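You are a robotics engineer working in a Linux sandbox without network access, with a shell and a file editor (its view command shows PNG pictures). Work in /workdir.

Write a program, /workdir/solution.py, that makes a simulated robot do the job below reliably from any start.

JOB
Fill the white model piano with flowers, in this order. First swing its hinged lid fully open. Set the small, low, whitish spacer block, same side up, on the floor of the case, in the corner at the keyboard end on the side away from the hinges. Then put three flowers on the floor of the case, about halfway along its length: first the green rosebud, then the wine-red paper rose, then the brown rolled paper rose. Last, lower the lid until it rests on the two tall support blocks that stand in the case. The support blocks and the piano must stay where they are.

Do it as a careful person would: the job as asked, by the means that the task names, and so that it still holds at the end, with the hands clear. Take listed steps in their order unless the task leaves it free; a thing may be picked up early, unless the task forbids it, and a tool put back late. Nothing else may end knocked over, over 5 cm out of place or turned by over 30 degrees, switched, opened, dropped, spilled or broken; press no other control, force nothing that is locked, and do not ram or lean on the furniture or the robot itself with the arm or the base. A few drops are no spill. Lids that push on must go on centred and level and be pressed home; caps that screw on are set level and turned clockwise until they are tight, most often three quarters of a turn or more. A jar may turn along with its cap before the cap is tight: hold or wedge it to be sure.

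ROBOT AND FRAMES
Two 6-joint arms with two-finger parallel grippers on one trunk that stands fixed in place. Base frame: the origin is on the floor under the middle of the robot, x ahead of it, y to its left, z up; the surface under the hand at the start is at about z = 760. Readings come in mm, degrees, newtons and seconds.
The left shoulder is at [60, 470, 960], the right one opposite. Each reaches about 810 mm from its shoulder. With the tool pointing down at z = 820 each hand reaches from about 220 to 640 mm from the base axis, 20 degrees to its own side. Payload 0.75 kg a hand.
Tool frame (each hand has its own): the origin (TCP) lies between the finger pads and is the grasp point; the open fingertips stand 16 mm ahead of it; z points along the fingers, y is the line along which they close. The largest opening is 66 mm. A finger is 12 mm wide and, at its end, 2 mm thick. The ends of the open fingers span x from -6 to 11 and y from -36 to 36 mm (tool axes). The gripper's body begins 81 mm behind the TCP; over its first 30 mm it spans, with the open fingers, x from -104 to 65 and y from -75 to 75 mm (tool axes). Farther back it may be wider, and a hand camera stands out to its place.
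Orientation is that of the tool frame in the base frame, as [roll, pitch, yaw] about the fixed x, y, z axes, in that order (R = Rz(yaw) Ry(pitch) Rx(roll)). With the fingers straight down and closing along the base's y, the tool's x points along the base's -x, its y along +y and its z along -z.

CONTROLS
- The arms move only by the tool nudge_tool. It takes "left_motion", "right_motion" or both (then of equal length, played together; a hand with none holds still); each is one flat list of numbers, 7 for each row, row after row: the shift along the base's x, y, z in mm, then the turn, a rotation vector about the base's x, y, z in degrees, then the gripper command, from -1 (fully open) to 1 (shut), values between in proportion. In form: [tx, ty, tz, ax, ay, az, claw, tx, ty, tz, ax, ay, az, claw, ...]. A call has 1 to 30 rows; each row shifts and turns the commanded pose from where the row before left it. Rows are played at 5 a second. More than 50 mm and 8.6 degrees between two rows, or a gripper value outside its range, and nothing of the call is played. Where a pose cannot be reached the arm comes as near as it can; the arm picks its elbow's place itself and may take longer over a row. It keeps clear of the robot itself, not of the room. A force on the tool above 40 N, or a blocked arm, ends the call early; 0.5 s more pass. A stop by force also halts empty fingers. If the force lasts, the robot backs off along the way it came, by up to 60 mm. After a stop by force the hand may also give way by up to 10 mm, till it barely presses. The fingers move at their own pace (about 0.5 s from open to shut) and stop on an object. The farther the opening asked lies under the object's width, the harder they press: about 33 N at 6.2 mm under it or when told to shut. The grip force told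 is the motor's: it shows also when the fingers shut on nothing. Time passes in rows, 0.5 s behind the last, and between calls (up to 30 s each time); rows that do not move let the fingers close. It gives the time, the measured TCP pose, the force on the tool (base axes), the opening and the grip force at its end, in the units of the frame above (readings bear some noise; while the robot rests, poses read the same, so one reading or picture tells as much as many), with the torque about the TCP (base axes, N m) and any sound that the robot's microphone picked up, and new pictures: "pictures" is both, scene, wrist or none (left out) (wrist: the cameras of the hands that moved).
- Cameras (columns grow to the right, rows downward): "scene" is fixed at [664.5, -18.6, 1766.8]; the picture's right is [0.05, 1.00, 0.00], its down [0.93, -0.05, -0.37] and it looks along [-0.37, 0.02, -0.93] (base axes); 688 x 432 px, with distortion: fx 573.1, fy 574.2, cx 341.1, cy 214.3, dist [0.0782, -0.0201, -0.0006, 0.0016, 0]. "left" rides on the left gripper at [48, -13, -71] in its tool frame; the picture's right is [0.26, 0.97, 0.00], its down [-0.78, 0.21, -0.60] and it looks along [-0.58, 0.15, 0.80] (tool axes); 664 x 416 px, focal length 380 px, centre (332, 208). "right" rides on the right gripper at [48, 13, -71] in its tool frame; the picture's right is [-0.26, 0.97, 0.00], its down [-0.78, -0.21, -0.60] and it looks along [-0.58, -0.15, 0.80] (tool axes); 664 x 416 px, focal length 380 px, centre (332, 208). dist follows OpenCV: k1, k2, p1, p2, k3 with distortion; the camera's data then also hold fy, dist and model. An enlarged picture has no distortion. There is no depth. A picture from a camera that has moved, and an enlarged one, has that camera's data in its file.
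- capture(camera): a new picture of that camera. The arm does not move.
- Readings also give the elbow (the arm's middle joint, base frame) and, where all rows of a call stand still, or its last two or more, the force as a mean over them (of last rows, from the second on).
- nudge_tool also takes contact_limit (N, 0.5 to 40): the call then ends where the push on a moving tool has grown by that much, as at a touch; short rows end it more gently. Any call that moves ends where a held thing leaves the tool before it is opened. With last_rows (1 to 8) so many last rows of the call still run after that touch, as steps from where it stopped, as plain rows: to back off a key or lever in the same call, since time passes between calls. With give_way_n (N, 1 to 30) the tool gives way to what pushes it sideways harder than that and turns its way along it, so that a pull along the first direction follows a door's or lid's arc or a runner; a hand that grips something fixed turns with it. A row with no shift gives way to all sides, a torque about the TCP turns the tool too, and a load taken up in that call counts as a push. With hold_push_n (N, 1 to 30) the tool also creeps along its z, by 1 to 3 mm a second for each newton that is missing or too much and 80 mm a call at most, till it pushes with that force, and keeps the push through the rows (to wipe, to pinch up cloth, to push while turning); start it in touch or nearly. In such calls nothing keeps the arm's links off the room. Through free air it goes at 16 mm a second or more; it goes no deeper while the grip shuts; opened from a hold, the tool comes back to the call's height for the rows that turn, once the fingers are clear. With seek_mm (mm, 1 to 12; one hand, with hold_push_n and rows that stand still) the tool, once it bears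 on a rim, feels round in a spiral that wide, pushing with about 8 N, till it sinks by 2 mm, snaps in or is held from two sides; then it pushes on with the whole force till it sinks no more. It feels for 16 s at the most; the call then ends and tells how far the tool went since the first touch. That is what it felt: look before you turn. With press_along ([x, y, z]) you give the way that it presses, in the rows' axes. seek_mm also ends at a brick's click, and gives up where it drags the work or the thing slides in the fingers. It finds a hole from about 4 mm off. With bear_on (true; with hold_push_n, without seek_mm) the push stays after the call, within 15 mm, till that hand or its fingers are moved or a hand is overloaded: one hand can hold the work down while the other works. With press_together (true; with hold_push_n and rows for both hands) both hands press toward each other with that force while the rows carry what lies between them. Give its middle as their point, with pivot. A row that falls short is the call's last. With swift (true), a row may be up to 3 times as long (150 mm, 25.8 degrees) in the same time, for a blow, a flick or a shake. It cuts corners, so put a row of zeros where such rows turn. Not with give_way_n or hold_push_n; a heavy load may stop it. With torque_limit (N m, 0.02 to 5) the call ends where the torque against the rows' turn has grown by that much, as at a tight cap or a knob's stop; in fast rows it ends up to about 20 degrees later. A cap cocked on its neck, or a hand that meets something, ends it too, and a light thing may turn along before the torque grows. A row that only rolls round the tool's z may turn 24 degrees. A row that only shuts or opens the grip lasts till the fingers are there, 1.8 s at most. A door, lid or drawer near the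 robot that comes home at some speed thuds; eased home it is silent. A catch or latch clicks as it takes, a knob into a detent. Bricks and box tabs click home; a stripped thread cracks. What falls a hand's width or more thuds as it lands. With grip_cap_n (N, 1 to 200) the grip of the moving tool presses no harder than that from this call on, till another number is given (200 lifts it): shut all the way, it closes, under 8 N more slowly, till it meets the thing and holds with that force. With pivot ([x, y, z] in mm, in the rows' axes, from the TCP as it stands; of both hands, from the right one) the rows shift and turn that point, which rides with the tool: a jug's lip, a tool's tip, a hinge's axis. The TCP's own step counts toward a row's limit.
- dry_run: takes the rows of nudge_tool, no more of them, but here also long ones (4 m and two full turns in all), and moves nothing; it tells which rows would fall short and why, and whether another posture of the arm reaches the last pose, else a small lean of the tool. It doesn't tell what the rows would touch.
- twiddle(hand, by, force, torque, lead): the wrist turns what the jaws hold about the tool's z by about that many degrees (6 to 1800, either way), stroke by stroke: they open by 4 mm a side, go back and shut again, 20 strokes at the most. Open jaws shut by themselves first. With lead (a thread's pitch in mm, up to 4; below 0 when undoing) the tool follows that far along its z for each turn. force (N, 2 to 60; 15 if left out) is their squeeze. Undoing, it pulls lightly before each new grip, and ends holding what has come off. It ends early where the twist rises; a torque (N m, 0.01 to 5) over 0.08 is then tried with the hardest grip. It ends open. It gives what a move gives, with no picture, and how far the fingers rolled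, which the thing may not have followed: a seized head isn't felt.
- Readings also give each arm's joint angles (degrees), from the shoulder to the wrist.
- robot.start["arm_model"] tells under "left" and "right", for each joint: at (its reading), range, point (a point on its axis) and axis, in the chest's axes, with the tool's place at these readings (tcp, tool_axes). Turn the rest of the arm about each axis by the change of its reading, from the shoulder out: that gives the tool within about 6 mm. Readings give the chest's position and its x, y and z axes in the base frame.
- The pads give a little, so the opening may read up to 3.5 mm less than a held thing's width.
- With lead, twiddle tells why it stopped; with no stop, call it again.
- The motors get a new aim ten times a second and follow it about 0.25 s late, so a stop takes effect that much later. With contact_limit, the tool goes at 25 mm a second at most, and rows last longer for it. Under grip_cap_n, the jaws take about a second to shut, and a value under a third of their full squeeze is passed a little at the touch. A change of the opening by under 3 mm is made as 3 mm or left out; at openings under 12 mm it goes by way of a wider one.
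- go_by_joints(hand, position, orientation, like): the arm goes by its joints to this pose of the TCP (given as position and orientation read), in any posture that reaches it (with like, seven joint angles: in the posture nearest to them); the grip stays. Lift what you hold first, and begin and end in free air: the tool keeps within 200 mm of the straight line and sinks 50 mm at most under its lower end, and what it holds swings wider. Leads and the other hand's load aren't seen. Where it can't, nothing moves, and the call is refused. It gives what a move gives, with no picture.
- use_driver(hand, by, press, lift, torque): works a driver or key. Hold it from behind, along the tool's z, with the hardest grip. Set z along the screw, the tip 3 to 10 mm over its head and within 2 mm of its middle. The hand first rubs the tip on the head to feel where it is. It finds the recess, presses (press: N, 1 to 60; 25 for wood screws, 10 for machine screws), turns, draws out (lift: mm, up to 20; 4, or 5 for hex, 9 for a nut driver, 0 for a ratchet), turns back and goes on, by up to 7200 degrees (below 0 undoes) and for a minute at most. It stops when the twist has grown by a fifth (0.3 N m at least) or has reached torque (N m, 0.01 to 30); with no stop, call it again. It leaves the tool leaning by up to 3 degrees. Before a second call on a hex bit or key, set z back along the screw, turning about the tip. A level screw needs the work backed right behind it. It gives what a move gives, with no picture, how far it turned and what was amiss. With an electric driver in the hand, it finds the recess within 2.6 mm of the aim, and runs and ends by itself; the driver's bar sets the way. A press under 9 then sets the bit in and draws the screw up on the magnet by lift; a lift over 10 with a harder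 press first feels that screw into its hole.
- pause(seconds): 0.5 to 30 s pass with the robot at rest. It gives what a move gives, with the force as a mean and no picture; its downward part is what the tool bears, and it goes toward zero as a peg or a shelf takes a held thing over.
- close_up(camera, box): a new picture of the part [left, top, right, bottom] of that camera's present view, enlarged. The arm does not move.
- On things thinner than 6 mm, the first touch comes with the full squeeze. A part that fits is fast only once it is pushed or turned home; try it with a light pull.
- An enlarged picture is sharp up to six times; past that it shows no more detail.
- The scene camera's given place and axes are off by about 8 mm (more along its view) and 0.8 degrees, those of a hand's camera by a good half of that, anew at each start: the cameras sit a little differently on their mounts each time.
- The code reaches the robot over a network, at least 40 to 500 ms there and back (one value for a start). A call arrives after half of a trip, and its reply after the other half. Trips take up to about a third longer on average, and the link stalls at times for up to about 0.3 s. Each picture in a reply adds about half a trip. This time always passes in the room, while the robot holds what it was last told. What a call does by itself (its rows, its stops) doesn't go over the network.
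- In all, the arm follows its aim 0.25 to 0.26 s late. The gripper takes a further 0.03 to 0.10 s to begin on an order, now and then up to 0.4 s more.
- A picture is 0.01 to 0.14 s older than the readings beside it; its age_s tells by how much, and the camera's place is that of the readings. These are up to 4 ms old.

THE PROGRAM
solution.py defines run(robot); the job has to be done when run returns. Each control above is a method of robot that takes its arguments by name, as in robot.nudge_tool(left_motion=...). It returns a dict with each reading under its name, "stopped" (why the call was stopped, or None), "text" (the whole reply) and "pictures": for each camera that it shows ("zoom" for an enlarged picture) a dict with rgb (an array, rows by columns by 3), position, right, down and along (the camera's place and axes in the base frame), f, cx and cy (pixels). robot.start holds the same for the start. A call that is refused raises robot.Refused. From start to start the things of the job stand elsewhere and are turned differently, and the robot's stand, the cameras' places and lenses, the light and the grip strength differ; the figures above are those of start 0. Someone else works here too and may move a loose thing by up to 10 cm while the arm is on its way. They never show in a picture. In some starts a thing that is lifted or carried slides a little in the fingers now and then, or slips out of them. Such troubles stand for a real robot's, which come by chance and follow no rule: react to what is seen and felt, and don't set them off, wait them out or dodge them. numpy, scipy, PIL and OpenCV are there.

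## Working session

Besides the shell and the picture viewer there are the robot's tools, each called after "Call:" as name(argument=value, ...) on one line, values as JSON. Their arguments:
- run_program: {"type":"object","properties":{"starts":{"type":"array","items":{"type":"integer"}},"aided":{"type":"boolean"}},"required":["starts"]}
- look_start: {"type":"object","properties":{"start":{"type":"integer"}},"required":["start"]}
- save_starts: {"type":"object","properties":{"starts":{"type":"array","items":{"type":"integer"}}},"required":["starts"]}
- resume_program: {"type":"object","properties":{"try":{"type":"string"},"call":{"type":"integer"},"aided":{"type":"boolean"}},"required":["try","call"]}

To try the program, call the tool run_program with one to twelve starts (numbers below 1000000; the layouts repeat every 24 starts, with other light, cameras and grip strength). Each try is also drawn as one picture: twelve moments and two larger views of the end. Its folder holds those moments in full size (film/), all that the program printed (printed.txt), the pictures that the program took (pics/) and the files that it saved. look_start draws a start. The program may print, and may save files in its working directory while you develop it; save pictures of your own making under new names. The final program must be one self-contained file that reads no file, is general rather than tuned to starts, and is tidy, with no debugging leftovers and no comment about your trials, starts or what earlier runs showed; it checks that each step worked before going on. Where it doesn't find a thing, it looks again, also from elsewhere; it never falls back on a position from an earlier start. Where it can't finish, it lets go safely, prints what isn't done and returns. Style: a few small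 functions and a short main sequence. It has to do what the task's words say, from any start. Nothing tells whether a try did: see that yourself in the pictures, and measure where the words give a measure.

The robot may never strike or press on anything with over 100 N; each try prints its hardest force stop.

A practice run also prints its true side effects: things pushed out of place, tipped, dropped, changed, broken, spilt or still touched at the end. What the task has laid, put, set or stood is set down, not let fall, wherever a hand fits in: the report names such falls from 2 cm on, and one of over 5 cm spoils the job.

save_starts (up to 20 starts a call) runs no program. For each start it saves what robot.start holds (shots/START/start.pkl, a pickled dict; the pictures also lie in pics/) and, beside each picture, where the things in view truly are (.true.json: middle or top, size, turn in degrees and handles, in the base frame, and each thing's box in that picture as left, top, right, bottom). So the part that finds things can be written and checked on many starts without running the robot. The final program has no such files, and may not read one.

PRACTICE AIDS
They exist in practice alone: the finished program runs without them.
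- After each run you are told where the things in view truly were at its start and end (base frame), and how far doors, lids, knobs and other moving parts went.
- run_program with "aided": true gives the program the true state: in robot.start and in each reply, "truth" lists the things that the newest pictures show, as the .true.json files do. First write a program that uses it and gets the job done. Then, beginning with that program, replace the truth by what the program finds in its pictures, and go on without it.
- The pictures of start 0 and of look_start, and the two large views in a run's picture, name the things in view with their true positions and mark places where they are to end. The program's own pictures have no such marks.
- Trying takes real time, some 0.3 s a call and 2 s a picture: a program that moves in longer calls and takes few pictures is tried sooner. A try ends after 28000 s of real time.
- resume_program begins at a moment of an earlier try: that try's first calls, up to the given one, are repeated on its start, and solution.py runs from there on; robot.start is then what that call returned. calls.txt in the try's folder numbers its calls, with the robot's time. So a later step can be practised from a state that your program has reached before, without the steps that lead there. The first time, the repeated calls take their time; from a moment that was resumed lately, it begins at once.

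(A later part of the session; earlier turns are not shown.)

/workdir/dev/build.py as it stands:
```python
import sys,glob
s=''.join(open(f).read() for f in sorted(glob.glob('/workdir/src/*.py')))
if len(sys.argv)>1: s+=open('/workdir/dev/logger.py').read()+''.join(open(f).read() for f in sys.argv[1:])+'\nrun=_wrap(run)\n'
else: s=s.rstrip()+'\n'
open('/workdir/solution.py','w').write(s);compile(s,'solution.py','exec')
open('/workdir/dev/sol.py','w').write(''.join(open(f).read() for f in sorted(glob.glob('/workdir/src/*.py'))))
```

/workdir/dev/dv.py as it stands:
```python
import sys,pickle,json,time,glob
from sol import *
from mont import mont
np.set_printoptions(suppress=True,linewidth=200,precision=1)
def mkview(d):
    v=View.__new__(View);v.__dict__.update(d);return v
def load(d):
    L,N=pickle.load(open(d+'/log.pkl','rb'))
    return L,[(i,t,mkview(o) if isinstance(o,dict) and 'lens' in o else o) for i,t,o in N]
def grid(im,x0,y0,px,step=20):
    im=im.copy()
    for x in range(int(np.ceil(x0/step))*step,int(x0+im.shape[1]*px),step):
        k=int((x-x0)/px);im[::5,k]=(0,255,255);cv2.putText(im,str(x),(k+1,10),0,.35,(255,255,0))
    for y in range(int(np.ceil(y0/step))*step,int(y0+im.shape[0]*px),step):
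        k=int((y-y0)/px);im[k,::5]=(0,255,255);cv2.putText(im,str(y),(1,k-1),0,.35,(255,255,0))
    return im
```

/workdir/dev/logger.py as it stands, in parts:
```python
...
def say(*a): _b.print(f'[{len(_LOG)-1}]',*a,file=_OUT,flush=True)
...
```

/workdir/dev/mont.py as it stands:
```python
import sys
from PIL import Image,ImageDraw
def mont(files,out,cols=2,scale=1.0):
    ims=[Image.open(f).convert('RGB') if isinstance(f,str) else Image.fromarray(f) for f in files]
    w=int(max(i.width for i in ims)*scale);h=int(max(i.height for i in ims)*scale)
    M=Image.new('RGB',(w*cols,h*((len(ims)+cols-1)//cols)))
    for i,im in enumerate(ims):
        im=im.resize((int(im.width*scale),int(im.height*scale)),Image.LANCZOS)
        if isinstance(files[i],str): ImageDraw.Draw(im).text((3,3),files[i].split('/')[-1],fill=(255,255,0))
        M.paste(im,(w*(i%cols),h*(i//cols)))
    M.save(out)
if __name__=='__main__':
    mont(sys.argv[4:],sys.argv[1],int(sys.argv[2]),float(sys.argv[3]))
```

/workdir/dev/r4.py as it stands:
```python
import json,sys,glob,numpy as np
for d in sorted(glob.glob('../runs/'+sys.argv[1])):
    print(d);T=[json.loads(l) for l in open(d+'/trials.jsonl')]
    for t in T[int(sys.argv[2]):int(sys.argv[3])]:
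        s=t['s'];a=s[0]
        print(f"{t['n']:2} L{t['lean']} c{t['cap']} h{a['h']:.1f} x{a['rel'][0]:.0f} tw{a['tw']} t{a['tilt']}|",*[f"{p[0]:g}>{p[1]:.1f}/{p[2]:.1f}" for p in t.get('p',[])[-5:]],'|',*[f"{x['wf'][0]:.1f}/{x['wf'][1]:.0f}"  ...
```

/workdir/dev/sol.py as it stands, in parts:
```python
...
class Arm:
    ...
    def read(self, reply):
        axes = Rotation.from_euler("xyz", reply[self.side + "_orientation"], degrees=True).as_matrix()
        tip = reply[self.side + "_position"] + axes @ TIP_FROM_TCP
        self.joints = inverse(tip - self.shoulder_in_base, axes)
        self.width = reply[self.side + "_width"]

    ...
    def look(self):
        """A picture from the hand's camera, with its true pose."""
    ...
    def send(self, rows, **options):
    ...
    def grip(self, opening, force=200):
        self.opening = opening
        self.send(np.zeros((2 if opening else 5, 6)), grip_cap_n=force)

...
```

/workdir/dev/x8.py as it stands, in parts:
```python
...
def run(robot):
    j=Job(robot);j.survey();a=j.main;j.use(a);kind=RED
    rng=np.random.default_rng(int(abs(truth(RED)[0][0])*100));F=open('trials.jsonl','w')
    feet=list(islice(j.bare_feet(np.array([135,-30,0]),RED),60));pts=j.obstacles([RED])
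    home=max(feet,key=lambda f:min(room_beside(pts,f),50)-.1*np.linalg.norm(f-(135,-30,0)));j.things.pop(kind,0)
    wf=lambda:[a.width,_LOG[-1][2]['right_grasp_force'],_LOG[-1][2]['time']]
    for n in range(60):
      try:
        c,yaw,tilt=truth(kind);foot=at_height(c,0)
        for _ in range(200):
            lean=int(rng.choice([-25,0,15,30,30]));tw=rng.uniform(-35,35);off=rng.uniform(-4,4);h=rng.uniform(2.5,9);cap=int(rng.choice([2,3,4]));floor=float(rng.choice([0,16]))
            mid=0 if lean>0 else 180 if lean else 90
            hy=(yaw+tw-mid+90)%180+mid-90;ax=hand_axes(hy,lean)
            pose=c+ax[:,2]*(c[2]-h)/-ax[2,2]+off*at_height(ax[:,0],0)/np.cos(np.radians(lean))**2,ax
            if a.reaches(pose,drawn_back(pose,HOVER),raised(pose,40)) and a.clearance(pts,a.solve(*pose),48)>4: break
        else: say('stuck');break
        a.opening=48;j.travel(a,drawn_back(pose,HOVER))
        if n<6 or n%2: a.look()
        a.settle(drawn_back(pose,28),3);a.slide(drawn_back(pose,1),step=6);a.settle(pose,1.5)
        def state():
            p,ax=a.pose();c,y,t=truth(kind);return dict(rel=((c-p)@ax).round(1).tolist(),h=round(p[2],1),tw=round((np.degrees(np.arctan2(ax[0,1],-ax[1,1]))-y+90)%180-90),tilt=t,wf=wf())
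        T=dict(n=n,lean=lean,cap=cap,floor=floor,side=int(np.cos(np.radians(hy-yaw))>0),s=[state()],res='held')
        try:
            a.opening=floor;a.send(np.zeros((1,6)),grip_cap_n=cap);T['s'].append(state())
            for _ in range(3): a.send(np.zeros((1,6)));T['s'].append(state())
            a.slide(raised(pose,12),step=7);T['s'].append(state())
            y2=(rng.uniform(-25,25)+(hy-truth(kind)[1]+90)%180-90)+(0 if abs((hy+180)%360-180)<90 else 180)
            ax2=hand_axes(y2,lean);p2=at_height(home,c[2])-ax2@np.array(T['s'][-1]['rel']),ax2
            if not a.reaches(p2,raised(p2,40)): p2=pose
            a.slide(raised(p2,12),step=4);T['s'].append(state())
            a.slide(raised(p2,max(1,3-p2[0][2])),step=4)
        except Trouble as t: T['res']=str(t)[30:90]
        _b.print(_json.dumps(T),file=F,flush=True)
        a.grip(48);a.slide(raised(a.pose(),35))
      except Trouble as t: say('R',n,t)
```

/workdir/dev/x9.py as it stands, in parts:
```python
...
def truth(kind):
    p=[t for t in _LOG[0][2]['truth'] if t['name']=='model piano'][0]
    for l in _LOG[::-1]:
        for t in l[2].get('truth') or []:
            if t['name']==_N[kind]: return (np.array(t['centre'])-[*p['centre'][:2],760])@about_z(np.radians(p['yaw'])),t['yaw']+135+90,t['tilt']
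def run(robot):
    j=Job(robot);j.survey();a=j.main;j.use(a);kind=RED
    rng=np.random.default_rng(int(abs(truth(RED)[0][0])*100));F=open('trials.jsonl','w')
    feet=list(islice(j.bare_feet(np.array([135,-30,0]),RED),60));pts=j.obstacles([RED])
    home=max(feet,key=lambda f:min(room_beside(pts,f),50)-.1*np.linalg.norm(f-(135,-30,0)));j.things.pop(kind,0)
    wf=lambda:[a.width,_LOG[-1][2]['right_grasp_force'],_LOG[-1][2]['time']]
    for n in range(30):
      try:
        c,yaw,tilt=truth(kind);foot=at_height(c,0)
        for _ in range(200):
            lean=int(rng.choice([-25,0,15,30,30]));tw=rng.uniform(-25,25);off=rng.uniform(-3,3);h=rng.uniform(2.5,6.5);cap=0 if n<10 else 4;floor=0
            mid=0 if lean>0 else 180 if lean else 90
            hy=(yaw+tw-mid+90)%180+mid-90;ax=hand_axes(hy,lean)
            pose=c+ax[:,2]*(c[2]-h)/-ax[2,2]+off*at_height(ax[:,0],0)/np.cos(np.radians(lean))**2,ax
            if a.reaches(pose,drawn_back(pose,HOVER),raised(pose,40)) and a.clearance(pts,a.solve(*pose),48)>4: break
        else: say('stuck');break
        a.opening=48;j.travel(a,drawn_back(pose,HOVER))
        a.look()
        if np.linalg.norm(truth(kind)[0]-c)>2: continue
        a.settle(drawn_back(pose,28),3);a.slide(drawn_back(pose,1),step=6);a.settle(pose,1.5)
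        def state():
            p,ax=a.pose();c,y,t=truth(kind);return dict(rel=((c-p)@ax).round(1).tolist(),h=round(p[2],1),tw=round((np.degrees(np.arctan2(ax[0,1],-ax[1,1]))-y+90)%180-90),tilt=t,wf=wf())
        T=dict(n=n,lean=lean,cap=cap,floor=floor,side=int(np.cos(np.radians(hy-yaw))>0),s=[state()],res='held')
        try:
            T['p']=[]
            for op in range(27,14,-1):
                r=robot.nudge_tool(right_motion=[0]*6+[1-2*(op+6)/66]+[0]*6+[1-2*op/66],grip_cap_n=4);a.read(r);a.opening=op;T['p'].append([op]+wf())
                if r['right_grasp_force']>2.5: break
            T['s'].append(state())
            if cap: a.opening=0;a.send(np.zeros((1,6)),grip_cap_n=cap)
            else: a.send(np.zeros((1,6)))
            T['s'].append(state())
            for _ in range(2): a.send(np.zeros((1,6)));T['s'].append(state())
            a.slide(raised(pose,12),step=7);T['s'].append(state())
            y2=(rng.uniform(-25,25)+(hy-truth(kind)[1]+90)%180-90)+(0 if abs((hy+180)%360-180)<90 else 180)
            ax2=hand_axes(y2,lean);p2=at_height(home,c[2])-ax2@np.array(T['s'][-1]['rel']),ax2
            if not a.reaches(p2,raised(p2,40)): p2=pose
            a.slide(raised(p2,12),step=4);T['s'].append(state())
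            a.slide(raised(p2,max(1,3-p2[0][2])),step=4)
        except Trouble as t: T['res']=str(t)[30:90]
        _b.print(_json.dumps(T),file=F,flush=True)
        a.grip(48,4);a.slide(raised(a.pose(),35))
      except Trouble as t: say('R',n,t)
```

```bash
cd /workdir/dev && grep -h "W \|full\|dict_keys\|Trace\|Error" ../runs/026_start37/out.txt | cut -c1-400; cat > r5.py <<'E'
import json,sys,glob
T=[json.loads(l) for l in open(glob.glob('../runs/'+sys.argv[1])[0]+'/trials.jsonl')]
print([x[0] for x in T[0][3]])
for n,w0,u,r in sorted(T,key=lambda t:(t[0],t[2] if t[0] in('pos','poscap') else t[1])):
    print(n,w0,u if n in('pos','poscap') else '','|',*[f'{w}/{f:.0f}' for i,(t,w,f) in enumerate(r) if i==0 or w!=r[i-1][1]])
E
python3 r5.py '026*'
```

```text
[27] W 27.8
[29] dict_keys(['stopped', 'text', 'every row is in reach', 'truth', 'pictures']) dict_keys(['stopped', 'text', 'taken', 'truth', 'pictures'])
[30] full 27.4 32.4
[1.4, 2.6, 3.7, 4.8, 5.9, 6.8]
cap1 32.2  | 28.3/1
cap1 34.1  | 28.3/3
cap1 35.0  | 28.3/1
cap1 35.3  | 28.3/1
cap1 36.0  | 27.8/3 28.3/4
cap1 36.2  | 27.8/12 28.3/4
cap1 37.2  | 27.8/13 28.3/4
cap1 37.2  | 27.8/12 28.3/4
cap1 37.2  | 27.8/12 28.3/3
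cap1 37.2  | 27.8/3 28.3/4
cap1 40.3  | 30.2/0 28.3/3
cap1 40.3  | 28.3/4
cap12 32.2  | 27.8/9
cap12 33.1  | 27.8/10
cap12 33.1  | 27.8/10
cap12 34.8  | 28.1/7 27.8/10
cap12 36.0  | 27.8/10
cap12 37.0  | 28.3/1 27.8/10
cap12 37.0  | 27.8/10
cap12 37.2  | 28.6/0 27.8/10
cap12 39.8  | 28.1/9 27.8/10
cap12 39.8  | 27.8/10
cap12 39.8  | 31.0/0 27.8/10
cap12 40.1  | 27.8/10
cap4 32.2  | 28.1/4 28.3/4
cap4 33.1  | 28.1/6
cap4 33.1  | 28.1/6
cap4 33.4  | 28.1/6
cap4 33.4  | 28.1/6
cap4 36.2  | 28.1/6
cap4 37.2  | 28.3/3
cap4 37.2  | 27.8/13 28.3/4
cap4 37.2  | 28.3/3
cap4 37.2  | 28.3/3
cap4 37.2  | 28.3/3
cap4 37.4  | 28.3/3
cap4near 29.0  | 28.3/3
cap4near 29.3  | 28.3/4
cap4near 29.3  | 27.8/3 28.3/4
cap4near 30.0  | 28.1/6
cap4near 30.2  | 28.1/6
cap4near 30.2  | 28.1/6
cap4near 30.2  | 28.1/6
cap4near 30.2  | 28.1/7
cap4near 30.2  | 28.1/6
cap4near 30.2  | 28.1/6
cap4near 30.2  | 28.1/6
cap4near 30.2  | 28.1/6
cap6 32.4  | 27.8/8
cap6 32.4  | 28.1/6
cap6 34.1  | 28.3/4
cap6 34.1  | 28.1/8 27.8/9
cap6 34.1  | 28.1/8
cap6 34.3  | 27.8/8
cap6 35.3  | 27.8/8
cap6 35.3  | 28.1/8 27.8/8
cap6 35.3  | 28.1/6
cap6 36.2  | 28.3/3 28.1/7
cap6 37.2  | 28.3/1 28.1/6
cap6 40.1  | 31.2/0 28.1/7
pos 37.0 25.1 | 27.8/13 27.6/13
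pos 36.0 25.7 | 27.8/10
pos 39.8 26.3 | 28.1/6
pos 37.0 26.6 | 27.8/7 28.1/7
pos 36.0 27.3 | 28.3/4
pos 36.0 27.7 | 27.4/31
pos 33.8 27.7 | 27.4/31
pos 39.8 27.7 | 27.4/31
pos 37.0 27.8 | 27.4/31
pos 31.9 27.8 | 27.4/31
pos 33.8 28.5 | 28.8/0
pos 36.0 28.7 | 28.8/0
pos+cap 33.4  | 28.6/1 28.3/4
pos+cap 33.4  | 27.6/31 27.4/30 28.1/5
pos+cap 34.3  | 28.3/0
pos+cap 34.3  | 28.3/1 28.6/1 28.3/3
pos+cap 36.2  | 28.6/1 28.3/4
pos+cap 36.2  | 28.6/1 28.3/3
pos+cap 36.2  | 28.3/1
pos+cap 36.5  | 27.4/30 28.1/6
pos+cap 37.2  | 28.3/1 28.6/1 28.3/4
pos+cap 37.2  | 28.3/0
pos+cap 37.2  | 28.3/1
pos+cap 40.3  | 28.3/1
poscap 39.6 25.3 | 28.3/4
poscap 33.8 25.7 | 28.1/3 28.3/4
poscap 33.8 25.7 | 28.3/5
poscap 32.4 26.2 | 28.3/4
poscap 37.0 26.6 | 28.3/4
poscap 37.0 26.7 | 28.3/4
poscap 37.4 26.8 | 28.3/3
poscap 37.4 27.0 | 28.3/2
poscap 34.3 27.5 | 28.3/3
poscap 34.1 28.2 | 28.3/5
poscap 35.3 28.3 | 28.3/1
poscap 35.5 28.4 | 28.6/0
```

```bash
cd /workdir
python3 - <<'E'
s=open('dev/x9.py').read()
s=s.replace("""    for op in (30,28,27,26,25,24,20,21,22,23,30,20):
        a.opening=op;a.send(np.zeros((1,6)));say('air',op,wf())
""","")
s=s.replace("[1-2*(op+4.5)/66]+[0]*6+[1-2*op/66])","[1-2*(op+6)/66]+[0]*6+[1-2*op/66],grip_cap_n=4)").replace("range(28,15,-1)","range(27,14,-1)").replace("a.grip(48)","a.grip(48,4)")
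s=s.replace("cap=0 if n<16 else int(rng.choice([2,3,4]))","cap=0 if n<10 else 4").replace("range(40)","range(30)").replace("uniform(-35,35)","uniform(-25,25)").replace("uniform(-4,4)","uniform(-3,3)")
s=s.replace("        if n<6 or n%2: a.look()\n","        a.look()\n        if np.linalg.norm(truth(kind)[0]-c)>2: continue\n")
open('dev/x9.py','w').write(s)
E
python3 dev/build.py dev/x9.py
```

```text
(no output)
```

Call:
run_program(starts=[41,37,42], aided=true)

```text
start 41: the program ran to its end; ended at 274 s after 151 calls; force stops 0; side effects: rose wine broken; picture: runs/027_start41/film.png
truly, at the start (base frame, mm): piano lid middle [499.0, -68.0, 873.0], turned to 11.9 degrees (shut 12.0, open 96.0); low spacer block middle [454.0, -206.0, 768.0], turned 153.0 degrees; piano case front corner top [415.0, -68.0, 835.0], turned -135.0 degrees; green rosebud middle [351.0, -127.0, 773.0], turned -127.0 degrees; piano case top [513.0, -57.0, 835.0], turned -135.0 degrees; wine-red paper rose middle [402.0, -163.0, 774.0], turned 76.0 degrees; rolled paper rose middle [438.0, 85.0, 768.0], turned -179.0 degrees; tall support block middle [530.0, -124.0, 853.0], turned -135.0 degrees; model piano middle [488.0, -78.0, 808.0], turned -135.0 degrees
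truly, at the end (base frame, mm): piano lid middle [499.0, -68.0, 873.0], turned to 11.9 degrees (shut 12.0, open 96.0); low spacer block middle [454.0, -206.0, 768.0], turned 153.0 degrees; piano case front corner top [415.0, -68.0, 835.0], turned -135.0 degrees; green rosebud middle [351.0, -127.0, 773.0], turned -127.0 degrees; piano case top [513.0, -57.0, 835.0], turned -135.0 degrees; wine-red paper rose middle [422.0, -156.0, 774.0], turned 85.0 degrees; rolled paper rose middle [438.0, 85.0, 768.0], turned -179.0 degrees; model piano middle [488.0, -78.0, 808.0], turned -135.0 degrees; tall support block middle [530.0, -124.0, 853.0], turned -135.0 degrees; sanding block middle [530.0, -361.0, 775.0], turned -45.0 degrees; wooden craft stick middle [682.0, -110.0, 761.0], turned -49.0 degrees; large wooden heart middle [741.0, -261.0, 761.0], turned -130.0 degrees; art brush middle [682.0, -407.0, 765.0], turned -45.0 degrees; art brush middle [701.0, -387.0, 765.0], turned -45.0 degrees; art brush middle [721.0, -368.0, 765.0], turned -45.0 degrees; sponge middle [647.0, -484.0, 776.0]
truly, parts that move: piano lid turns from 12 (shut) to 96 (open) degrees: 11.9 at the start, 11.9 to 11.9 on the way, 11.9 at the end

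start 37: the program ran to its end; ended at 1182 s after 703 calls; force stops 0; side effects: rose wine broken; picture: runs/027_start37/film.png
truly, at the start (base frame, mm): piano lid middle [499.0, -68.0, 873.0], turned to 11.9 degrees (shut 12.0, open 96.0); low spacer block middle [434.0, -204.0, 768.0], turned -72.0 degrees; piano case front corner top [415.0, -68.0, 835.0], turned -135.0 degrees; green rosebud middle [330.0, -89.0, 773.0], turned 175.0 degrees; piano case top [513.0, -57.0, 835.0], turned -135.0 degrees; wine-red paper rose middle [380.0, -134.0, 774.0], turned 150.0 degrees; rolled paper rose middle [484.0, 109.0, 768.0], turned -99.0 degrees; tall support block middle [530.0, -124.0, 853.0], turned -135.0 degrees; model piano middle [488.0, -78.0, 808.0], turned -135.0 degrees
truly, at the end (base frame, mm): piano lid middle [499.0, -68.0, 873.0], turned to 11.9 degrees (shut 12.0, open 96.0); low spacer block middle [434.0, -204.0, 768.0], turned -72.0 degrees; piano case front corner top [415.0, -68.0, 835.0], turned -135.0 degrees; green rosebud middle [330.0, -89.0, 773.0], turned 175.0 degrees; piano case top [513.0, -57.0, 835.0], turned -135.0 degrees; wine-red paper rose middle [370.0, -173.0, 774.0], turned 147.0 degrees; rolled paper rose middle [484.0, 109.0, 768.0], turned -99.0 degrees; tall support block middle [445.0, -38.0, 853.0], turned -135.0 degrees; model piano middle [488.0, -78.0, 808.0], turned -135.0 degrees; sanding block middle [530.0, -361.0, 775.0], turned -45.0 degrees; wooden craft stick middle [682.0, -110.0, 761.0], turned -49.0 degrees; large wooden heart middle [741.0, -261.0, 761.0], turned -130.0 degrees
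truly, parts that move: piano lid turns from 12 (shut) to 96 (open) degrees: 11.9 at the start, 11.9 to 11.9 on the way, 11.9 at the end

start 42: the program ran to its end; ended at 1209 s after 718 calls; force stops 0; side effects: rose wine broken; picture: runs/027_start42/film.png
truly, at the start (base frame, mm): piano lid middle [499.0, -68.0, 873.0], turned to 11.9 degrees (shut 12.0, open 96.0); low spacer block middle [444.0, -185.0, 768.0], turned 27.0 degrees; green rosebud middle [311.0, -24.0, 773.0], turned -125.0 degrees; piano case top [513.0, -57.0, 835.0], turned -135.0 degrees; wine-red paper rose middle [359.0, -154.0, 774.0], turned 131.0 degrees; rolled paper rose middle [503.0, 159.0, 768.0], turned -149.0 degrees; tall support block middle [445.0, -38.0, 853.0], turned -135.0 degrees; tall support block middle [530.0, -124.0, 853.0], turned -135.0 degrees; model piano middle [488.0, -78.0, 808.0], turned -135.0 degrees
truly, at the end (base frame, mm): piano lid middle [499.0, -68.0, 873.0], turned to 11.9 degrees (shut 12.0, open 96.0); low spacer block middle [444.0, -185.0, 768.0], turned 27.0 degrees; piano case front corner top [415.0, -68.0, 835.0], turned -135.0 degrees; green rosebud middle [311.0, -24.0, 773.0], turned -125.0 degrees; piano case top [513.0, -57.0, 835.0], turned -135.0 degrees; wine-red paper rose middle [355.0, -107.0, 765.0], turned 176.0 degrees; rolled paper rose middle [503.0, 159.0, 768.0], turned -149.0 degrees; tall support block middle [445.0, -38.0, 853.0], turned -135.0 degrees; model piano middle [488.0, -78.0, 808.0], turned -135.0 degrees; tall support block middle [530.0, -124.0, 853.0], turned -135.0 degrees; sanding block middle [530.0, -361.0, 775.0], turned -45.0 degrees; wooden craft stick middle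 [682.0, -109.0, 761.0], turned -49.0 degrees; large wooden heart middle [741.0, -261.0, 761.0], turned -130.0 degrees; art brush middle [682.0, -407.0, 765.0], turned -45.0 degrees
truly, parts that move: piano lid turns from 12 (shut) to 96 (open) degrees: 11.9 at the start, 11.9 to 11.9 on the way, 11.9 at the end
```

```bash
cd /workdir/dev; python3 r4.py '027*' 0 15
```

```text
../runs/027_start37
 0 L30 c0 h8.8 x-0 tw13 t0| 27>25.9/0.0 26>26.6/0.1 25>25.0/0.8 24>24.2/1.4 23>23.3/7.9 | 23.3/8 |x1 LOST
 1 L-25 c0 h6.3 x0 tw4 t0| 27>25.9/0.1 26>25.0/0.3 25>24.5/1.6 24>22.8/3.3 | 22.1/1 24.5/1 |x0 
 2 L30 c0 h7.1 x-0 tw3 t0| 24>24.0/1.3 23>23.5/1.9 22>22.8/2.0 21>22.6/2.4 20>19.7/7.2 | 19.7/7 |x0 LOST
 3 L-25 c0 h6.0 x-4 tw5 t0| 27>25.9/0.0 26>25.2/0.1 25>25.2/0.1 24>23.5/1.3 23>23.5/3.5 | 23.5/4 |x-3 LOST
 4 L-25 c0 h6.1 x-2 tw5 t0| 23>22.8/0.4 22>21.4/1.7 21>20.6/1.2 20>20.4/1.1 19>19.4/7.3 | 19.4/7 |x-6 LOST
 5 L15 c0 h3.9 x-1 tw-21 t0| 26>25.9/0.7 25>25.2/0.8 24>23.8/0.7 23>22.8/1.6 22>21.6/3.1 | 21.6/1 21.6/1 |x-2 
 6 L-25 c0 h7.2 x4 tw19 t1| 22>22.3/0.1 21>20.6/0.8 20>19.9/1.7 19>19.4/2.2 18>18.2/2.9 | 18.2/3 |x5 LOST
 7 L-25 c0 h7.2 x1 tw11 t1| 21>20.9/2.2 20>20.2/1.6 19>19.7/2.1 18>18.5/2.2 17>17.0/8.5 | 17.0/8 |x2 LOST
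 8 L30 c0 h3.7 x0 tw13 t1| 24>23.0/0.0 23>23.0/0.1 22>22.1/0.0 21>20.4/1.4 20>18.5/3.0 | 21.1/0 21.1/0 |x3 
 9 L30 c0 h3.7 x-0 tw6 t1| 19>18.2/1.6 18>18.0/0.0 17>17.5/1.9 16>17.3/0.3 15>16.6/2.5 | 16.6/2 |x-1 LOST
10 L-25 c4 h6.1 x-2 tw21 t2| 19>18.0/0.1 18>18.2/0.0 17>17.3/0.0 16>16.6/0.0 15>14.9/1.1 | 10.3/11 7.7/18 |x-1 
11 L30 c4 h7.2 x0 tw22 t2| 19>18.7/0.1 18>16.8/0.0 17>17.5/0.1 16>16.8/0.1 15>14.6/0.1 | 11.5/2 7.2/23 |x2 
12 L30 c4 h5.6 x-0 tw17 t2| 19>18.5/0.0 18>17.3/0.0 17>17.3/0.1 16>15.4/0.1 15>14.4/0.1 | 10.3/2 10.1/2 |x-3 
13 L-25 c4 h6.6 x-3 tw-5 t2| 19>18.2/0.1 18>19.0/0.0 17>15.8/0.0 16>14.9/0.0 15>13.9/0.0 | 10.8/4 10.8/3 |x-3 
14 L-25 c4 h5.0 x1 tw22 t2| 19>19.0/0.0 18>18.0/0.1 17>17.0/0.0 16>14.9/0.0 15>15.1/0.1 | 12.0/2 7.7/18 |x-0 
../runs/027_start41
 0 L30 c0 h7.2 x-2 tw16 t0| 27>26.9/0.1 26>25.2/0.8 25>23.8/4.0 | 26.2/0 26.2/0 |x3 LOST
 1 L30 c0 h6.8 x-1 tw25 t0| 27>27.2/0.0 26>25.5/0.9 25>23.8/2.1 24>23.1/4.2 | 25.2/0 25.2/0 |x0 LOST
 2 L-25 c0 h6.9 x2 tw23 t0| 25>24.5/1.3 24>23.8/0.5 23>23.1/2.2 22>21.8/0.9 21>20.1/5.1 | 22.1/0 22.1/0 |x8 LOST
 3 L30 c0 h3.4 x-2 tw20 t0| 27>26.9/2.1 26>26.2/1.2 25>25.5/6.3 | 25.5/6 |x0 LOST
 4 L30 c0 h3.3 x-2 tw24 t0| 27>27.2/0.2 26>27.2/2.3 25>24.5/1.0 24>25.2/1.8 23>23.5/10.4 | 23.5/1 23.5/2 |x-2 LOST
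 5 L30 c0 h5.9 x3 tw25 t0| 27>26.2/0.1 26>25.2/0.1 25>25.2/0.0 24>23.8/2.7 | 23.1/0 23.1/0 |x3 LOST
 6 L30 c0 h6.2 x0 tw24 t0| 21>20.4/0.1 20>19.4/2.0 19>19.4/0.0 18>16.3/2.0 17>16.7/8.5 | 16.7/8 |x2 LOST
 7 L30 c0 h7.9 x-2 tw20 t0| 22>21.4/0.1 21>20.4/0.0 20>20.4/0.1 19>19.4/0.9 18>13.6/15.5 | 17.7/1 17.7/0 |x-4 LOST
../runs/027_start42
 0 L0 c0 h3.9 x3 tw-18 t0| 23>23.5/1.0 22>24.0/2.0 21>21.1/0.7 20>20.9/1.8 19>20.6/3.5 | 20.6/4 |x3 LOST
 1 L15 c0 h5.0 x2 tw-24 t1| 26>26.4/0.1 25>24.5/0.0 24>24.0/0.0 23>22.4/1.3 22>20.1/21.8 | 21.9/7 22.1/0 |x5 
 2 L-25 c0 h5.0 x-1 tw1 t1| 22>21.8/2.5 21>20.7/1.0 20>20.6/2.4 19>20.4/2.1 18>19.0/2.8 | 19.0/3 |x-1 LOST
 3 L30 c0 h5.0 x2 tw-20 t1| 23>23.5/0.0 22>21.9/1.9 21>20.6/1.3 20>21.1/1.9 19>20.1/3.3 | 19.4/2 19.4/2 |x-0 
 4 L30 c0 h5.9 x3 tw-10 t1| 24>23.5/0.0 23>22.4/0.1 22>23.0/0.1 21>20.6/1.6 20>20.4/5.9 | 20.4/6 |x4 LOST
 5 L30 c0 h7.4 x-1 tw-12 t1| 22>21.8/1.0 21>21.1/1.1 20>20.6/1.9 19>19.6/2.0 18>18.5/7.7 | 18.5/8 |x1 LOST
 6 L-25 c0 h6.3 x-3 tw25 t1| 20>19.4/0.0 19>18.4/0.0 18>18.9/0.1 17>17.0/0.7 16>16.0/3.1 | 16.0/3 |x-10 LOST
 7 L-25 c0 h6.6 x3 tw-24 t1| 24>24.1/0.2 23>23.6/0.1 22>23.6/0.2 21>20.6/0.7 20>19.9/11.0 | 19.9/11 |x2 LOST
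 8 L-25 c0 h4.8 x0 tw-12 t1| 25>26.7/0.0 24>25.7/0.1 23>24.7/0.1 22>21.6/0.4 21>17.7/17.0 | 21.2/1 21.2/0 |x-1 
 9 L-25 c0 h3.9 x1 tw-13 t1| 25>25.7/0.0 24>25.7/0.0 23>24.7/0.2 22>21.2/0.8 21>19.7/3.0 | 22.3/0 21.2/0 |x-0 
10 L15 c4 h8.2 x-3 tw-23 t1| 24>24.5/0.1 23>22.6/0.1 22>21.2/1.1 21>20.4/0.6 20>20.1/5.3 | 15.3/4 15.5/4 |x-3 
11 L30 c4 h5.3 x-2 tw-23 t1| 23>23.5/0.1 22>22.6/0.1 21>22.6/0.2 20>20.6/2.1 19>18.5/6.8 | 17.9/2 17.9/2 |x-1 
12 L-25 c4 h8.5 x1 tw-24 t1| 24>23.0/0.0 23>23.0/0.0 22>21.9/0.0 21>20.7/1.7 20>20.1/3.1 | 16.5/3 16.7/3 |x0 
13 L-25 c4 h6.8 x-3 tw-22 t1| 25>24.8/0.0 24>25.8/0.1 23>21.9/0.4 22>22.1/0.1 21>19.7/2.8 | 16.7/3 16.7/3 |x-3 
14 L30 c4 h6.0 x-1 tw-12 t1| 24>23.5/0.0 23>22.4/0.3 22>23.5/0.0 21>21.2/1.0 20>20.1/3.0 | 16.0/4 16.0/4 |x1 
```

```bash
cd /workdir; cd dev; cat ../runs/02[4-7]*/out.txt | grep -o "heard[^']*" | sort | uniq -c; python3 - <<'E'
from dv import *
for d in('023_start37','024_start37','024_start42','024_start27'):
    L,N=load('../runs/'+d);last=None;out=[]
    for i,(c,k,r) in enumerate(L):
        for t in r.get('truth') or []:
            if t['name'].startswith('wine'):
                x={k:v for k,v in t.items() if k not in('centre','yaw','tilt','name','foot_top_z')}
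                if x!=last: out.append((i,x));last=x
    print(d,len(out),out[:6])
print(L[100][2]['text'])
E
grep -n "grip_cap" ../runs/023_start37/calls.txt | head -3 | cut -c1-200; ls ../runs/023_start37
```

```text
023_start37 1 [(0, {'size': [29.0, 39.0, 28.0]})]
024_start37 1 [(0, {'size': [29.0, 39.0, 28.0]})]
024_start42 1 [(0, {'size': [29.0, 39.0, 28.0]})]
024_start27 1 [(0, {'size': [29.0, 39.0, 28.0]})]
time: 180.3
left_position: [363.8, 442.0, 1115.2]
left_orientation: [179.8, -0.1, 179.9]
left_ft_force: [0.0, 0.3, 0.1]
left_mean force: [-0.18, 0.01, -0.12]
left_torque: [0.01, 0.01, 0.01]
left_width: 66.0
left_grasp_force: 0.1
left_joint angles: [5.3, -9.4, 0.0, 90.0, -0.2, 99.5, 5.2]
left_elbow: [68.9, 469.2, 1266.0]
right_position: [340.5, -133.1, 779.9]
right_orientation: [-178.0, -24.5, 83.4]
right_ft_force: [-1.2, 0.4, -2.7]
right_mean force: [-0.33, 1.22, -2.32]
right_torque: [-0.02, -0.36, -0.16]
right_width: 48.0
right_grasp_force: 0.2
right_joint angles: [42.4, 27.6, 0.0, 114.4, 42.2, 26.4, 102.2]
right_elbow: [201.9, -340.9, 1198.0]
right joints allow a turn about the tool's z of: [70.0, -280.0]
chest position: [0.1, 0.1, 960.0]
chest axes: [[1.0, 0.0, 0.0], [0.0, 1.0, 0.0], [0.0, 0.0, 1.0]]
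calls.txt
film
film.png
log.pkl
out.txt
pics
printed.txt
solution.py
```

```bash
cd /workdir/dev; python3 - <<'E'
from dv import *
for d in('024_start37','024_start42'):
    L,N=load('../runs/'+d)
    print(d,[i for i,(c,k,r) in enumerate(L) if k.get('grip_cap_n')==200][:22])
E
printf 'def run(robot):\n    pass\n' > ../solution.py
```

```text
024_start37 [33, 46, 62, 75, 91, 104, 116, 129, 136, 150, 163, 174, 186, 199, 212, 223, 235, 248, 261, 274, 286, 299]
024_start42 [38, 54, 70, 83, 101, 119, 131, 145, 157, 170, 182, 197, 209, 222, 235, 248, 260, 274, 287, 300, 312, 324]
```

Call:
resume_program(try="024_start37", call=46)

```text
start 37: the program ran to its end; ended at 90 s after 0 calls; force stops 0; side effects: rose wine broken; picture: runs/028_start37/film.png
truly, at the start (base frame, mm): piano lid middle [499.0, -68.0, 873.0], turned to 11.9 degrees (shut 12.0, open 96.0); low spacer block middle [434.0, -204.0, 768.0], turned -72.0 degrees; piano case front corner top [415.0, -68.0, 835.0], turned -135.0 degrees; green rosebud middle [330.0, -89.0, 773.0], turned 175.0 degrees; piano case top [513.0, -57.0, 835.0], turned -135.0 degrees; wine-red paper rose middle [380.0, -134.0, 774.0], turned 150.0 degrees; rolled paper rose middle [484.0, 109.0, 768.0], turned -99.0 degrees; tall support block middle [530.0, -124.0, 853.0], turned -135.0 degrees; model piano middle [488.0, -78.0, 808.0], turned -135.0 degrees
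truly, at the end (base frame, mm): piano lid middle [499.0, -68.0, 873.0], turned to 11.9 degrees (shut 12.0, open 96.0); low spacer block middle [434.0, -204.0, 768.0], turned -72.0 degrees; green rosebud middle [330.0, -89.0, 773.0], turned 175.0 degrees; piano case top [513.0, -57.0, 835.0], turned -135.0 degrees; wine-red paper rose middle [372.0, -172.0, 774.0], turned 119.0 degrees; rolled paper rose middle [484.0, 109.0, 768.0], turned -99.0 degrees; model piano middle [488.0, -78.0, 808.0], turned -135.0 degrees; sanding block middle [530.0, -361.0, 775.0], turned -45.0 degrees; wooden craft stick middle [682.0, -110.0, 761.0], turned -49.0 degrees; large wooden heart middle [741.0, -261.0, 761.0], turned -130.0 degrees
truly, parts that move: piano lid turns from 12 (shut) to 96 (open) degrees: 11.9 at the start, 11.9 to 11.9 on the way, 11.9 at the end
```

Call:
resume_program(try="024_start42", call=209)

```text
start 42: the program ran to its end; ended at 386 s after 0 calls; force stops 0; side effects: rose wine broken; picture: runs/029_start42/film.png
truly, at the start (base frame, mm): piano lid middle [499.0, -68.0, 873.0], turned to 11.9 degrees (shut 12.0, open 96.0); low spacer block middle [444.0, -185.0, 768.0], turned 27.0 degrees; green rosebud middle [311.0, -24.0, 773.0], turned -125.0 degrees; piano case top [513.0, -57.0, 835.0], turned -135.0 degrees; wine-red paper rose middle [359.0, -154.0, 774.0], turned 131.0 degrees; rolled paper rose middle [503.0, 159.0, 768.0], turned -149.0 degrees; tall support block middle [445.0, -38.0, 853.0], turned -135.0 degrees; tall support block middle [530.0, -124.0, 853.0], turned -135.0 degrees; model piano middle [488.0, -78.0, 808.0], turned -135.0 degrees
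truly, at the end (base frame, mm): piano lid middle [499.0, -68.0, 873.0], turned to 11.9 degrees (shut 12.0, open 96.0); low spacer block middle [444.0, -185.0, 768.0], turned 27.0 degrees; piano case front corner top [415.0, -68.0, 835.0], turned -135.0 degrees; green rosebud middle [311.0, -24.0, 773.0], turned -125.0 degrees; piano case top [513.0, -57.0, 835.0], turned -135.0 degrees; wine-red paper rose middle [351.0, -122.0, 774.0], turned 120.0 degrees; rolled paper rose middle [503.0, 159.0, 768.0], turned -149.0 degrees; tall support block middle [445.0, -38.0, 853.0], turned -135.0 degrees; model piano middle [488.0, -78.0, 808.0], turned -135.0 degrees; sanding block middle [530.0, -361.0, 775.0], turned -45.0 degrees; wooden craft stick middle [682.0, -109.0, 761.0], turned -49.0 degrees; large wooden heart middle [741.0, -261.0, 761.0], turned -130.0 degrees
truly, parts that move: piano lid turns from 12 (shut) to 96 (open) degrees: 11.9 at the start, 11.9 to 11.9 on the way, 11.9 at the end
```

```bash
cd /workdir; cat dev/x7.py | cut -c1-220; for r in 019 020 021 022; do for d in runs/${r}_*; do echo $d; grep -v "  move\|  look" $d/out.txt | tail -7 | cut -c1-200; done; done; for d in runs/018*; do echo $d; grep " R " $d/out.txt | sed 's/.* w \([0-9.]*\) .*/\1/' | cut -c1-5| tr '\n' ' '; echo; done
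```

```text
def truth(kind):
    p=[t for t in _LOG[0][2]['truth'] if t['name']=='model piano'][0]
    for l in _LOG[::-1]:
        for t in l[2].get('truth') or []:
            if t['name']==kind.name: return (np.array(t['centre'])-[*p['centre'][:2],760])@about_z(np.radians(p['yaw'])),t['yaw']+135+90,t['tilt']
def run(robot):
    j=Job(robot);j.survey()
    for kind in(ROLLED,BUD,RED):
      try:
        a=j.helper if kind is ROLLED else j.main
        j.find(kind);j.use(a);g=j.close_in(a,kind,[j.things[kind].foot])
        a.settle(drawn_back(g.pose,28),3);a.slide(drawn_back(g.pose,1),step=6);a.settle(g.pose,1.2);out=[]
        for f in(2,3,4,5,6,7,8,9,10,12):
            t=_LOG[-1][2]['time'];a.grip(0,f);r=_LOG[-1][2];out.append(f"{f}:{a.width}/{r[a.side+'_grasp_force']}/{r['time']-t:.1f}s")
            if f==5: a.look()
            a.grip(36)
        say('R',kind.name[:5],*out)
        a.slide(drawn_back(g.pose,45))
      except Trouble as t: say('R',t,*out)
runs/019_start20
[54] R rolle 2:23.2/3.0/3.0s 3:23.2/3.6/2.7s 4:23.2/4.4/2.6s 5:23.2/4.1/2.6s 6:23.2/3.9/2.4s 7:23.0/6.2/2.5s 8:22.7/7.4/2.2s 9:22.7/7.5/2.4s 10:22.4/9.9/2.4s 12:22.4/12.2/2.2s
[90] R green 2:25.1/1.5/3.4s 3:24.6/1.6/2.7s 4:24.8/4.0/2.1s 5:23.8/3.2/2.3s 6:24.3/3.5/2.0s 7:22.7/5.6/2.5s 8:21.9/7.3/2.0s 9:21.3/7.2/2.1s 10:20.2/8.0/2.1s 12:18.9/11.1/2.1s
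[120] R wine- 2:24.3/0.9/3.9s 3:23.2/1.9/2.9s 4:22.4/2.2/2.9s 5:22.4/2.3/2.2s 6:21.9/4.5/2.2s 7:20.0/6.1/3.0s 8:18.9/6.6/2.4s 9:17.3/6.7/2.2s 10:15.7/7.7/2.4s 12:13.2/11.4/2.6s
[121] real 234 cpu 31
runs/019_start9
[52] R rolle 2:22.9/1.5/3.4s 3:22.4/2.9/3.0s 4:22.2/5.1/3.0s 5:22.2/4.3/3.0s 6:22.0/5.6/3.2s 7:22.0/5.9/3.0s 8:22.0/6.7/3.1s 9:22.0/6.8/3.4s 10:22.0/8.1/2.8s 12:21.8/10.4/2.8s
[87] R green 2:24.2/2.5/3.7s 3:24.4/2.4/3.2s 4:24.4/2.5/2.6s 5:24.0/2.9/2.8s 6:23.5/4.4/2.7s 7:23.1/4.2/2.8s 8:22.4/6.3/3.0s 9:22.2/6.5/3.0s 10:21.6/7.6/2.4s 12:19.8/9.6/2.6s
[117] R wine- 2:22.2/1.5/4.5s 3:22.0/1.9/3.3s 4:18.5/2.2/3.4s 5:18.3/2.9/3.3s 6:17.6/3.6/3.0s 7:17.6/6.1/3.0s 8:16.7/5.3/3.0s 9:14.5/6.1/3.6s 10:13.0/8.2/3.2s 12:11.0/9.1/2.8s
[118] real 274 cpu 32
runs/020_start9
runs/021_start9
runs/022_start9
runs/018_start10
22.2 22.6 22.6 22.6 21.5 22.6 23.7 22.6 22.2 0.7 0.0 [165] 0.4 13.3 0.4 12.9 0.0 0.0 
runs/018_start12
21.4 0.0 19.5 19.7 18.1 20.4 19.7 18.9 21.6 19.5 19.7 22.1 21.2 21.4 21.4 24.4 23.5 23.7 21.8 16.6 0.0 0.0 26.2 [282] [292] 
runs/018_start7
18.9 20.6 20.3 19.8 18.9 18.9 21.3 21.0 21.1 21.0 17.8 21.0 21.6 22.1 21.8 18.1 24.5 20.8 24.3 24.3 0.8 31.7 31.7 31.8 0.0 
runs/018_start9
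14.1 13.0 13.6 12.8 10.3 12.5 9.5 15.8 0.0 3.1 0.0 3.1 [150] 0.0 0.0 [176] [183] 3.1 [198] 0.0 3.3 4.4 [234] 0.0 0.0 grep: runs/020_start9/out.txt: No such file or directory
grep: runs/021_start9/out.txt: No such file or directory
grep: runs/022_start9/out.txt: No such file or directory
```

```bash
cd /workdir/dev; cat > r6.py <<'E'
"""all grips in whole runs: width/force at the grip and in the next calls"""
from dv import *
for d in sorted(sum((glob.glob('../runs/'+a) for a in sys.argv[1:]),[])):
    L=pickle.load(open(d+'/log.pkl','rb'))[0];out=[]
    for i,(c,k,r) in enumerate(L):
        s='left' if 'left_motion' in k else 'right'
        if k.get('grip_cap_n',200)<200 and k[s+'_motion'][-1]==1:
            out.append(f"c{k['grip_cap_n']}:"+' '.join(f"{L[j][2].get(s+'_width')}/{L[j][2].get(s+'_grasp_force',0):.0f}" for j in(i,min(i+3,len(L)-1))))
    print(d[8:],' | '.join(out))
E
python3 r6.py '01[45]*' '023*' | cut -c1-230
```

```text
014_start1 c5:23.1/3 23.0/3 | c12:27.9/10 27.9/10 | c5:21.8/3 21.8/3 | c5:21.1/4 21.1/3 | c5:23.5/4 23.5/5 | c5:23.6/4 23.6/4
014_start2 c5:22.9/3 22.9/3 | c12:22.9/9 22.9/9 | c5:22.9/4 22.9/4 | c5:18.2/3 18.2/3 | c5:23.1/4 23.1/4
015_start10 c5:22.9/3 22.9/3 | c12:22.9/9 22.9/10 | c5:21.5/3 21.5/3 | c5:19.6/3 19.6/3 | c5:22.9/4 22.9/5
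015_start12 c5:21.2/7 21.2/7 | c12:22.9/10 22.9/10 | c5:20.2/5 20.2/4 | c5:20.2/3 18.9/4 | c5:22.3/7 22.3/7
015_start15 c5:22.3/4 22.3/4 | c12:27.9/10 27.9/10 | c5:20.4/4 20.4/4 | c5:22.1/3 19.1/5 | c5:22.5/4 22.5/4
015_start16 c5:23.4/4 23.4/4 | c12:27.9/10 27.9/10 | c5:18.9/4 18.9/4 | c5:20.3/3 20.2/3 | c5:23.6/6 23.4/5
015_start22 c5:22.3/6 22.3/7 | c12:27.8/10 27.8/10 | c5:21.2/3 21.2/3 | c5:20.9/3 20.6/3 | c5:23.5/7 23.5/6
015_start4 
015_start5 c5:22.4/6 22.4/6 | c12:22.6/10 22.6/9 | c5:20.2/3 0.0/0 | c5:14.4/3 12.0/0 | c5:22.2/4 22.2/3 | c5:9.2/4 21.2/0 | c5:14.2/4 26.2/0 | c5:14.6/4 12.0/0 | c5:18.8/2 12.0/0 | c5:15.6/3 15.6/2 | c5:23.0/6 23.0/6
015_start7 c5:22.1/6 22.1/6 | c12:22.7/11 22.7/10 | c5:19.8/4 19.8/3 | c5:19.0/4 18.6/3 | c5:22.4/6 22.4/5
015_start8 c5:22.6/7 22.6/6 | c12:22.9/10 22.9/10 | c5:18.9/5 18.9/6 | c5:18.6/3 12.1/0 | c5:17.7/3 17.7/3 | c5:22.9/4 22.9/3
015_start9 c5:22.0/5 22.0/4 | c12:22.9/10 22.9/10 | c5:24.6/3 24.4/3 | c5:22.0/4 21.3/3 | c5:22.7/5 22.7/5
023_start24 c4:22.8/2 22.8/3 | c10:28.0/9 28.0/9 | c4:22.0/3 22.2/4 | c4:18.5/3 18.5/4 | c4:22.8/4 12.0/0 | c4:20.2/4 20.2/4
023_start25 c4:23.2/2 23.2/3 | c10:27.8/8 27.8/8 | c4:21.8/2 21.8/2 | c4:21.4/3 21.4/2 | c4:22.1/4 22.1/5
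023_start26 c4:23.0/3 23.0/3 | c10:23.0/8 23.0/8 | c4:22.9/2 22.9/2 | c4:21.1/3 21.1/3 | c4:23.2/4 23.2/4
023_start27 c4:21.7/4 21.7/4 | c10:22.9/9 22.9/9 | c4:21.4/2 21.4/3 | c4:20.5/2 20.1/2 | c4:22.3/5 22.3/5
023_start28 c4:23.7/5 23.7/5
023_start29 c4:23.1/3 23.1/3 | c10:22.8/9 22.8/8 | c4:21.3/3 21.3/3 | c4:17.8/3 17.8/3 | c4:23.4/5 23.4/6
023_start37 c4:22.8/3 22.8/3 | c10:27.8/9 27.8/9 | c4:17.8/5 17.8/4 | c4:15.6/9 17.0/3 | c4:21.8/4 21.6/4
023_start38 c4:22.0/6 22.0/6 | c10:28.0/8 28.0/8 | c4:20.2/4 20.2/3 | c4:18.8/4 18.2/3 | c4:23.8/3 23.8/4
023_start41 c4:21.8/4 21.8/3 | c10:27.9/9 27.9/9 | c4:21.1/2 21.1/3 | c4:10.5/0 None/0 | c4:16.7/2 12.2/0 | c4:0.0/2 None/0 | c4:18.4/2 11.9/0 | c4:19.0/1 11.9/0
023_start42 c4:23.3/4 23.3/4 | c10:23.0/9 23.0/8 | c4:19.4/3 19.6/3 | c4:19.9/1 12.1/0 | c4:21.8/2 12.1/0 | c4:17.9/3 18.9/2 | c4:23.0/6 23.0/6
023_start43 c4:24.0/2 24.0/3 | c10:22.9/9 22.9/10 | c4:24.0/2 24.0/3 | c4:21.1/2 20.5/3 | c4:21.6/5 21.6/5
023_start47 c4:23.4/3 23.4/3 | c10:22.8/9 22.8/8 | c4:21.0/2 21.0/3 | c4:19.6/4 19.2/3 | c4:22.8/5 22.8/5
```

```bash
cd /workdir
python3 - <<'E'
s=open('dev/x8.py').read()
s=s.replace("h=rng.uniform(2.5,9);cap=int(rng.choice([2,3,4]));floor=float(rng.choice([0,16]))","h=rng.uniform(2,6);cap=1;floor=0").replace("range(60)","range(20)").replace("a.grip(48)","a.grip(48,4)")
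s=s.replace("uniform(-35,35)","uniform(-25,25)").replace("uniform(-4,4)","uniform(-3,3)")
s=s.replace("        if n<6 or n%2: a.look()\n","        a.look()\n        if np.linalg.norm(truth(kind)[0]-c)>2: continue\n")
s=s.replace("""            a.opening=floor;a.send(np.zeros((1,6)),grip_cap_n=cap);T['s'].append(state())
            for _ in range(3): a.send(np.zeros((1,6)));T['s'].append(state())
""","""            T['p']=[];a.opening=0;t0=wf()[2]
            for i in range(6):
                a.send(np.array([[0]*5+[.2*(-1)**i]]),**({} if i else dict(grip_cap_n=cap)));T['p'].append([round(wf()[2]-t0,1)]+wf())
            T['s']+=[state()]*4
""")
open('dev/x11.py','w').write(s)
E
sed -i "s/\[-5:\]/[-6:]/" dev/r4.py; python3 dev/build.py dev/x11.py
```

```text
(no output)
```

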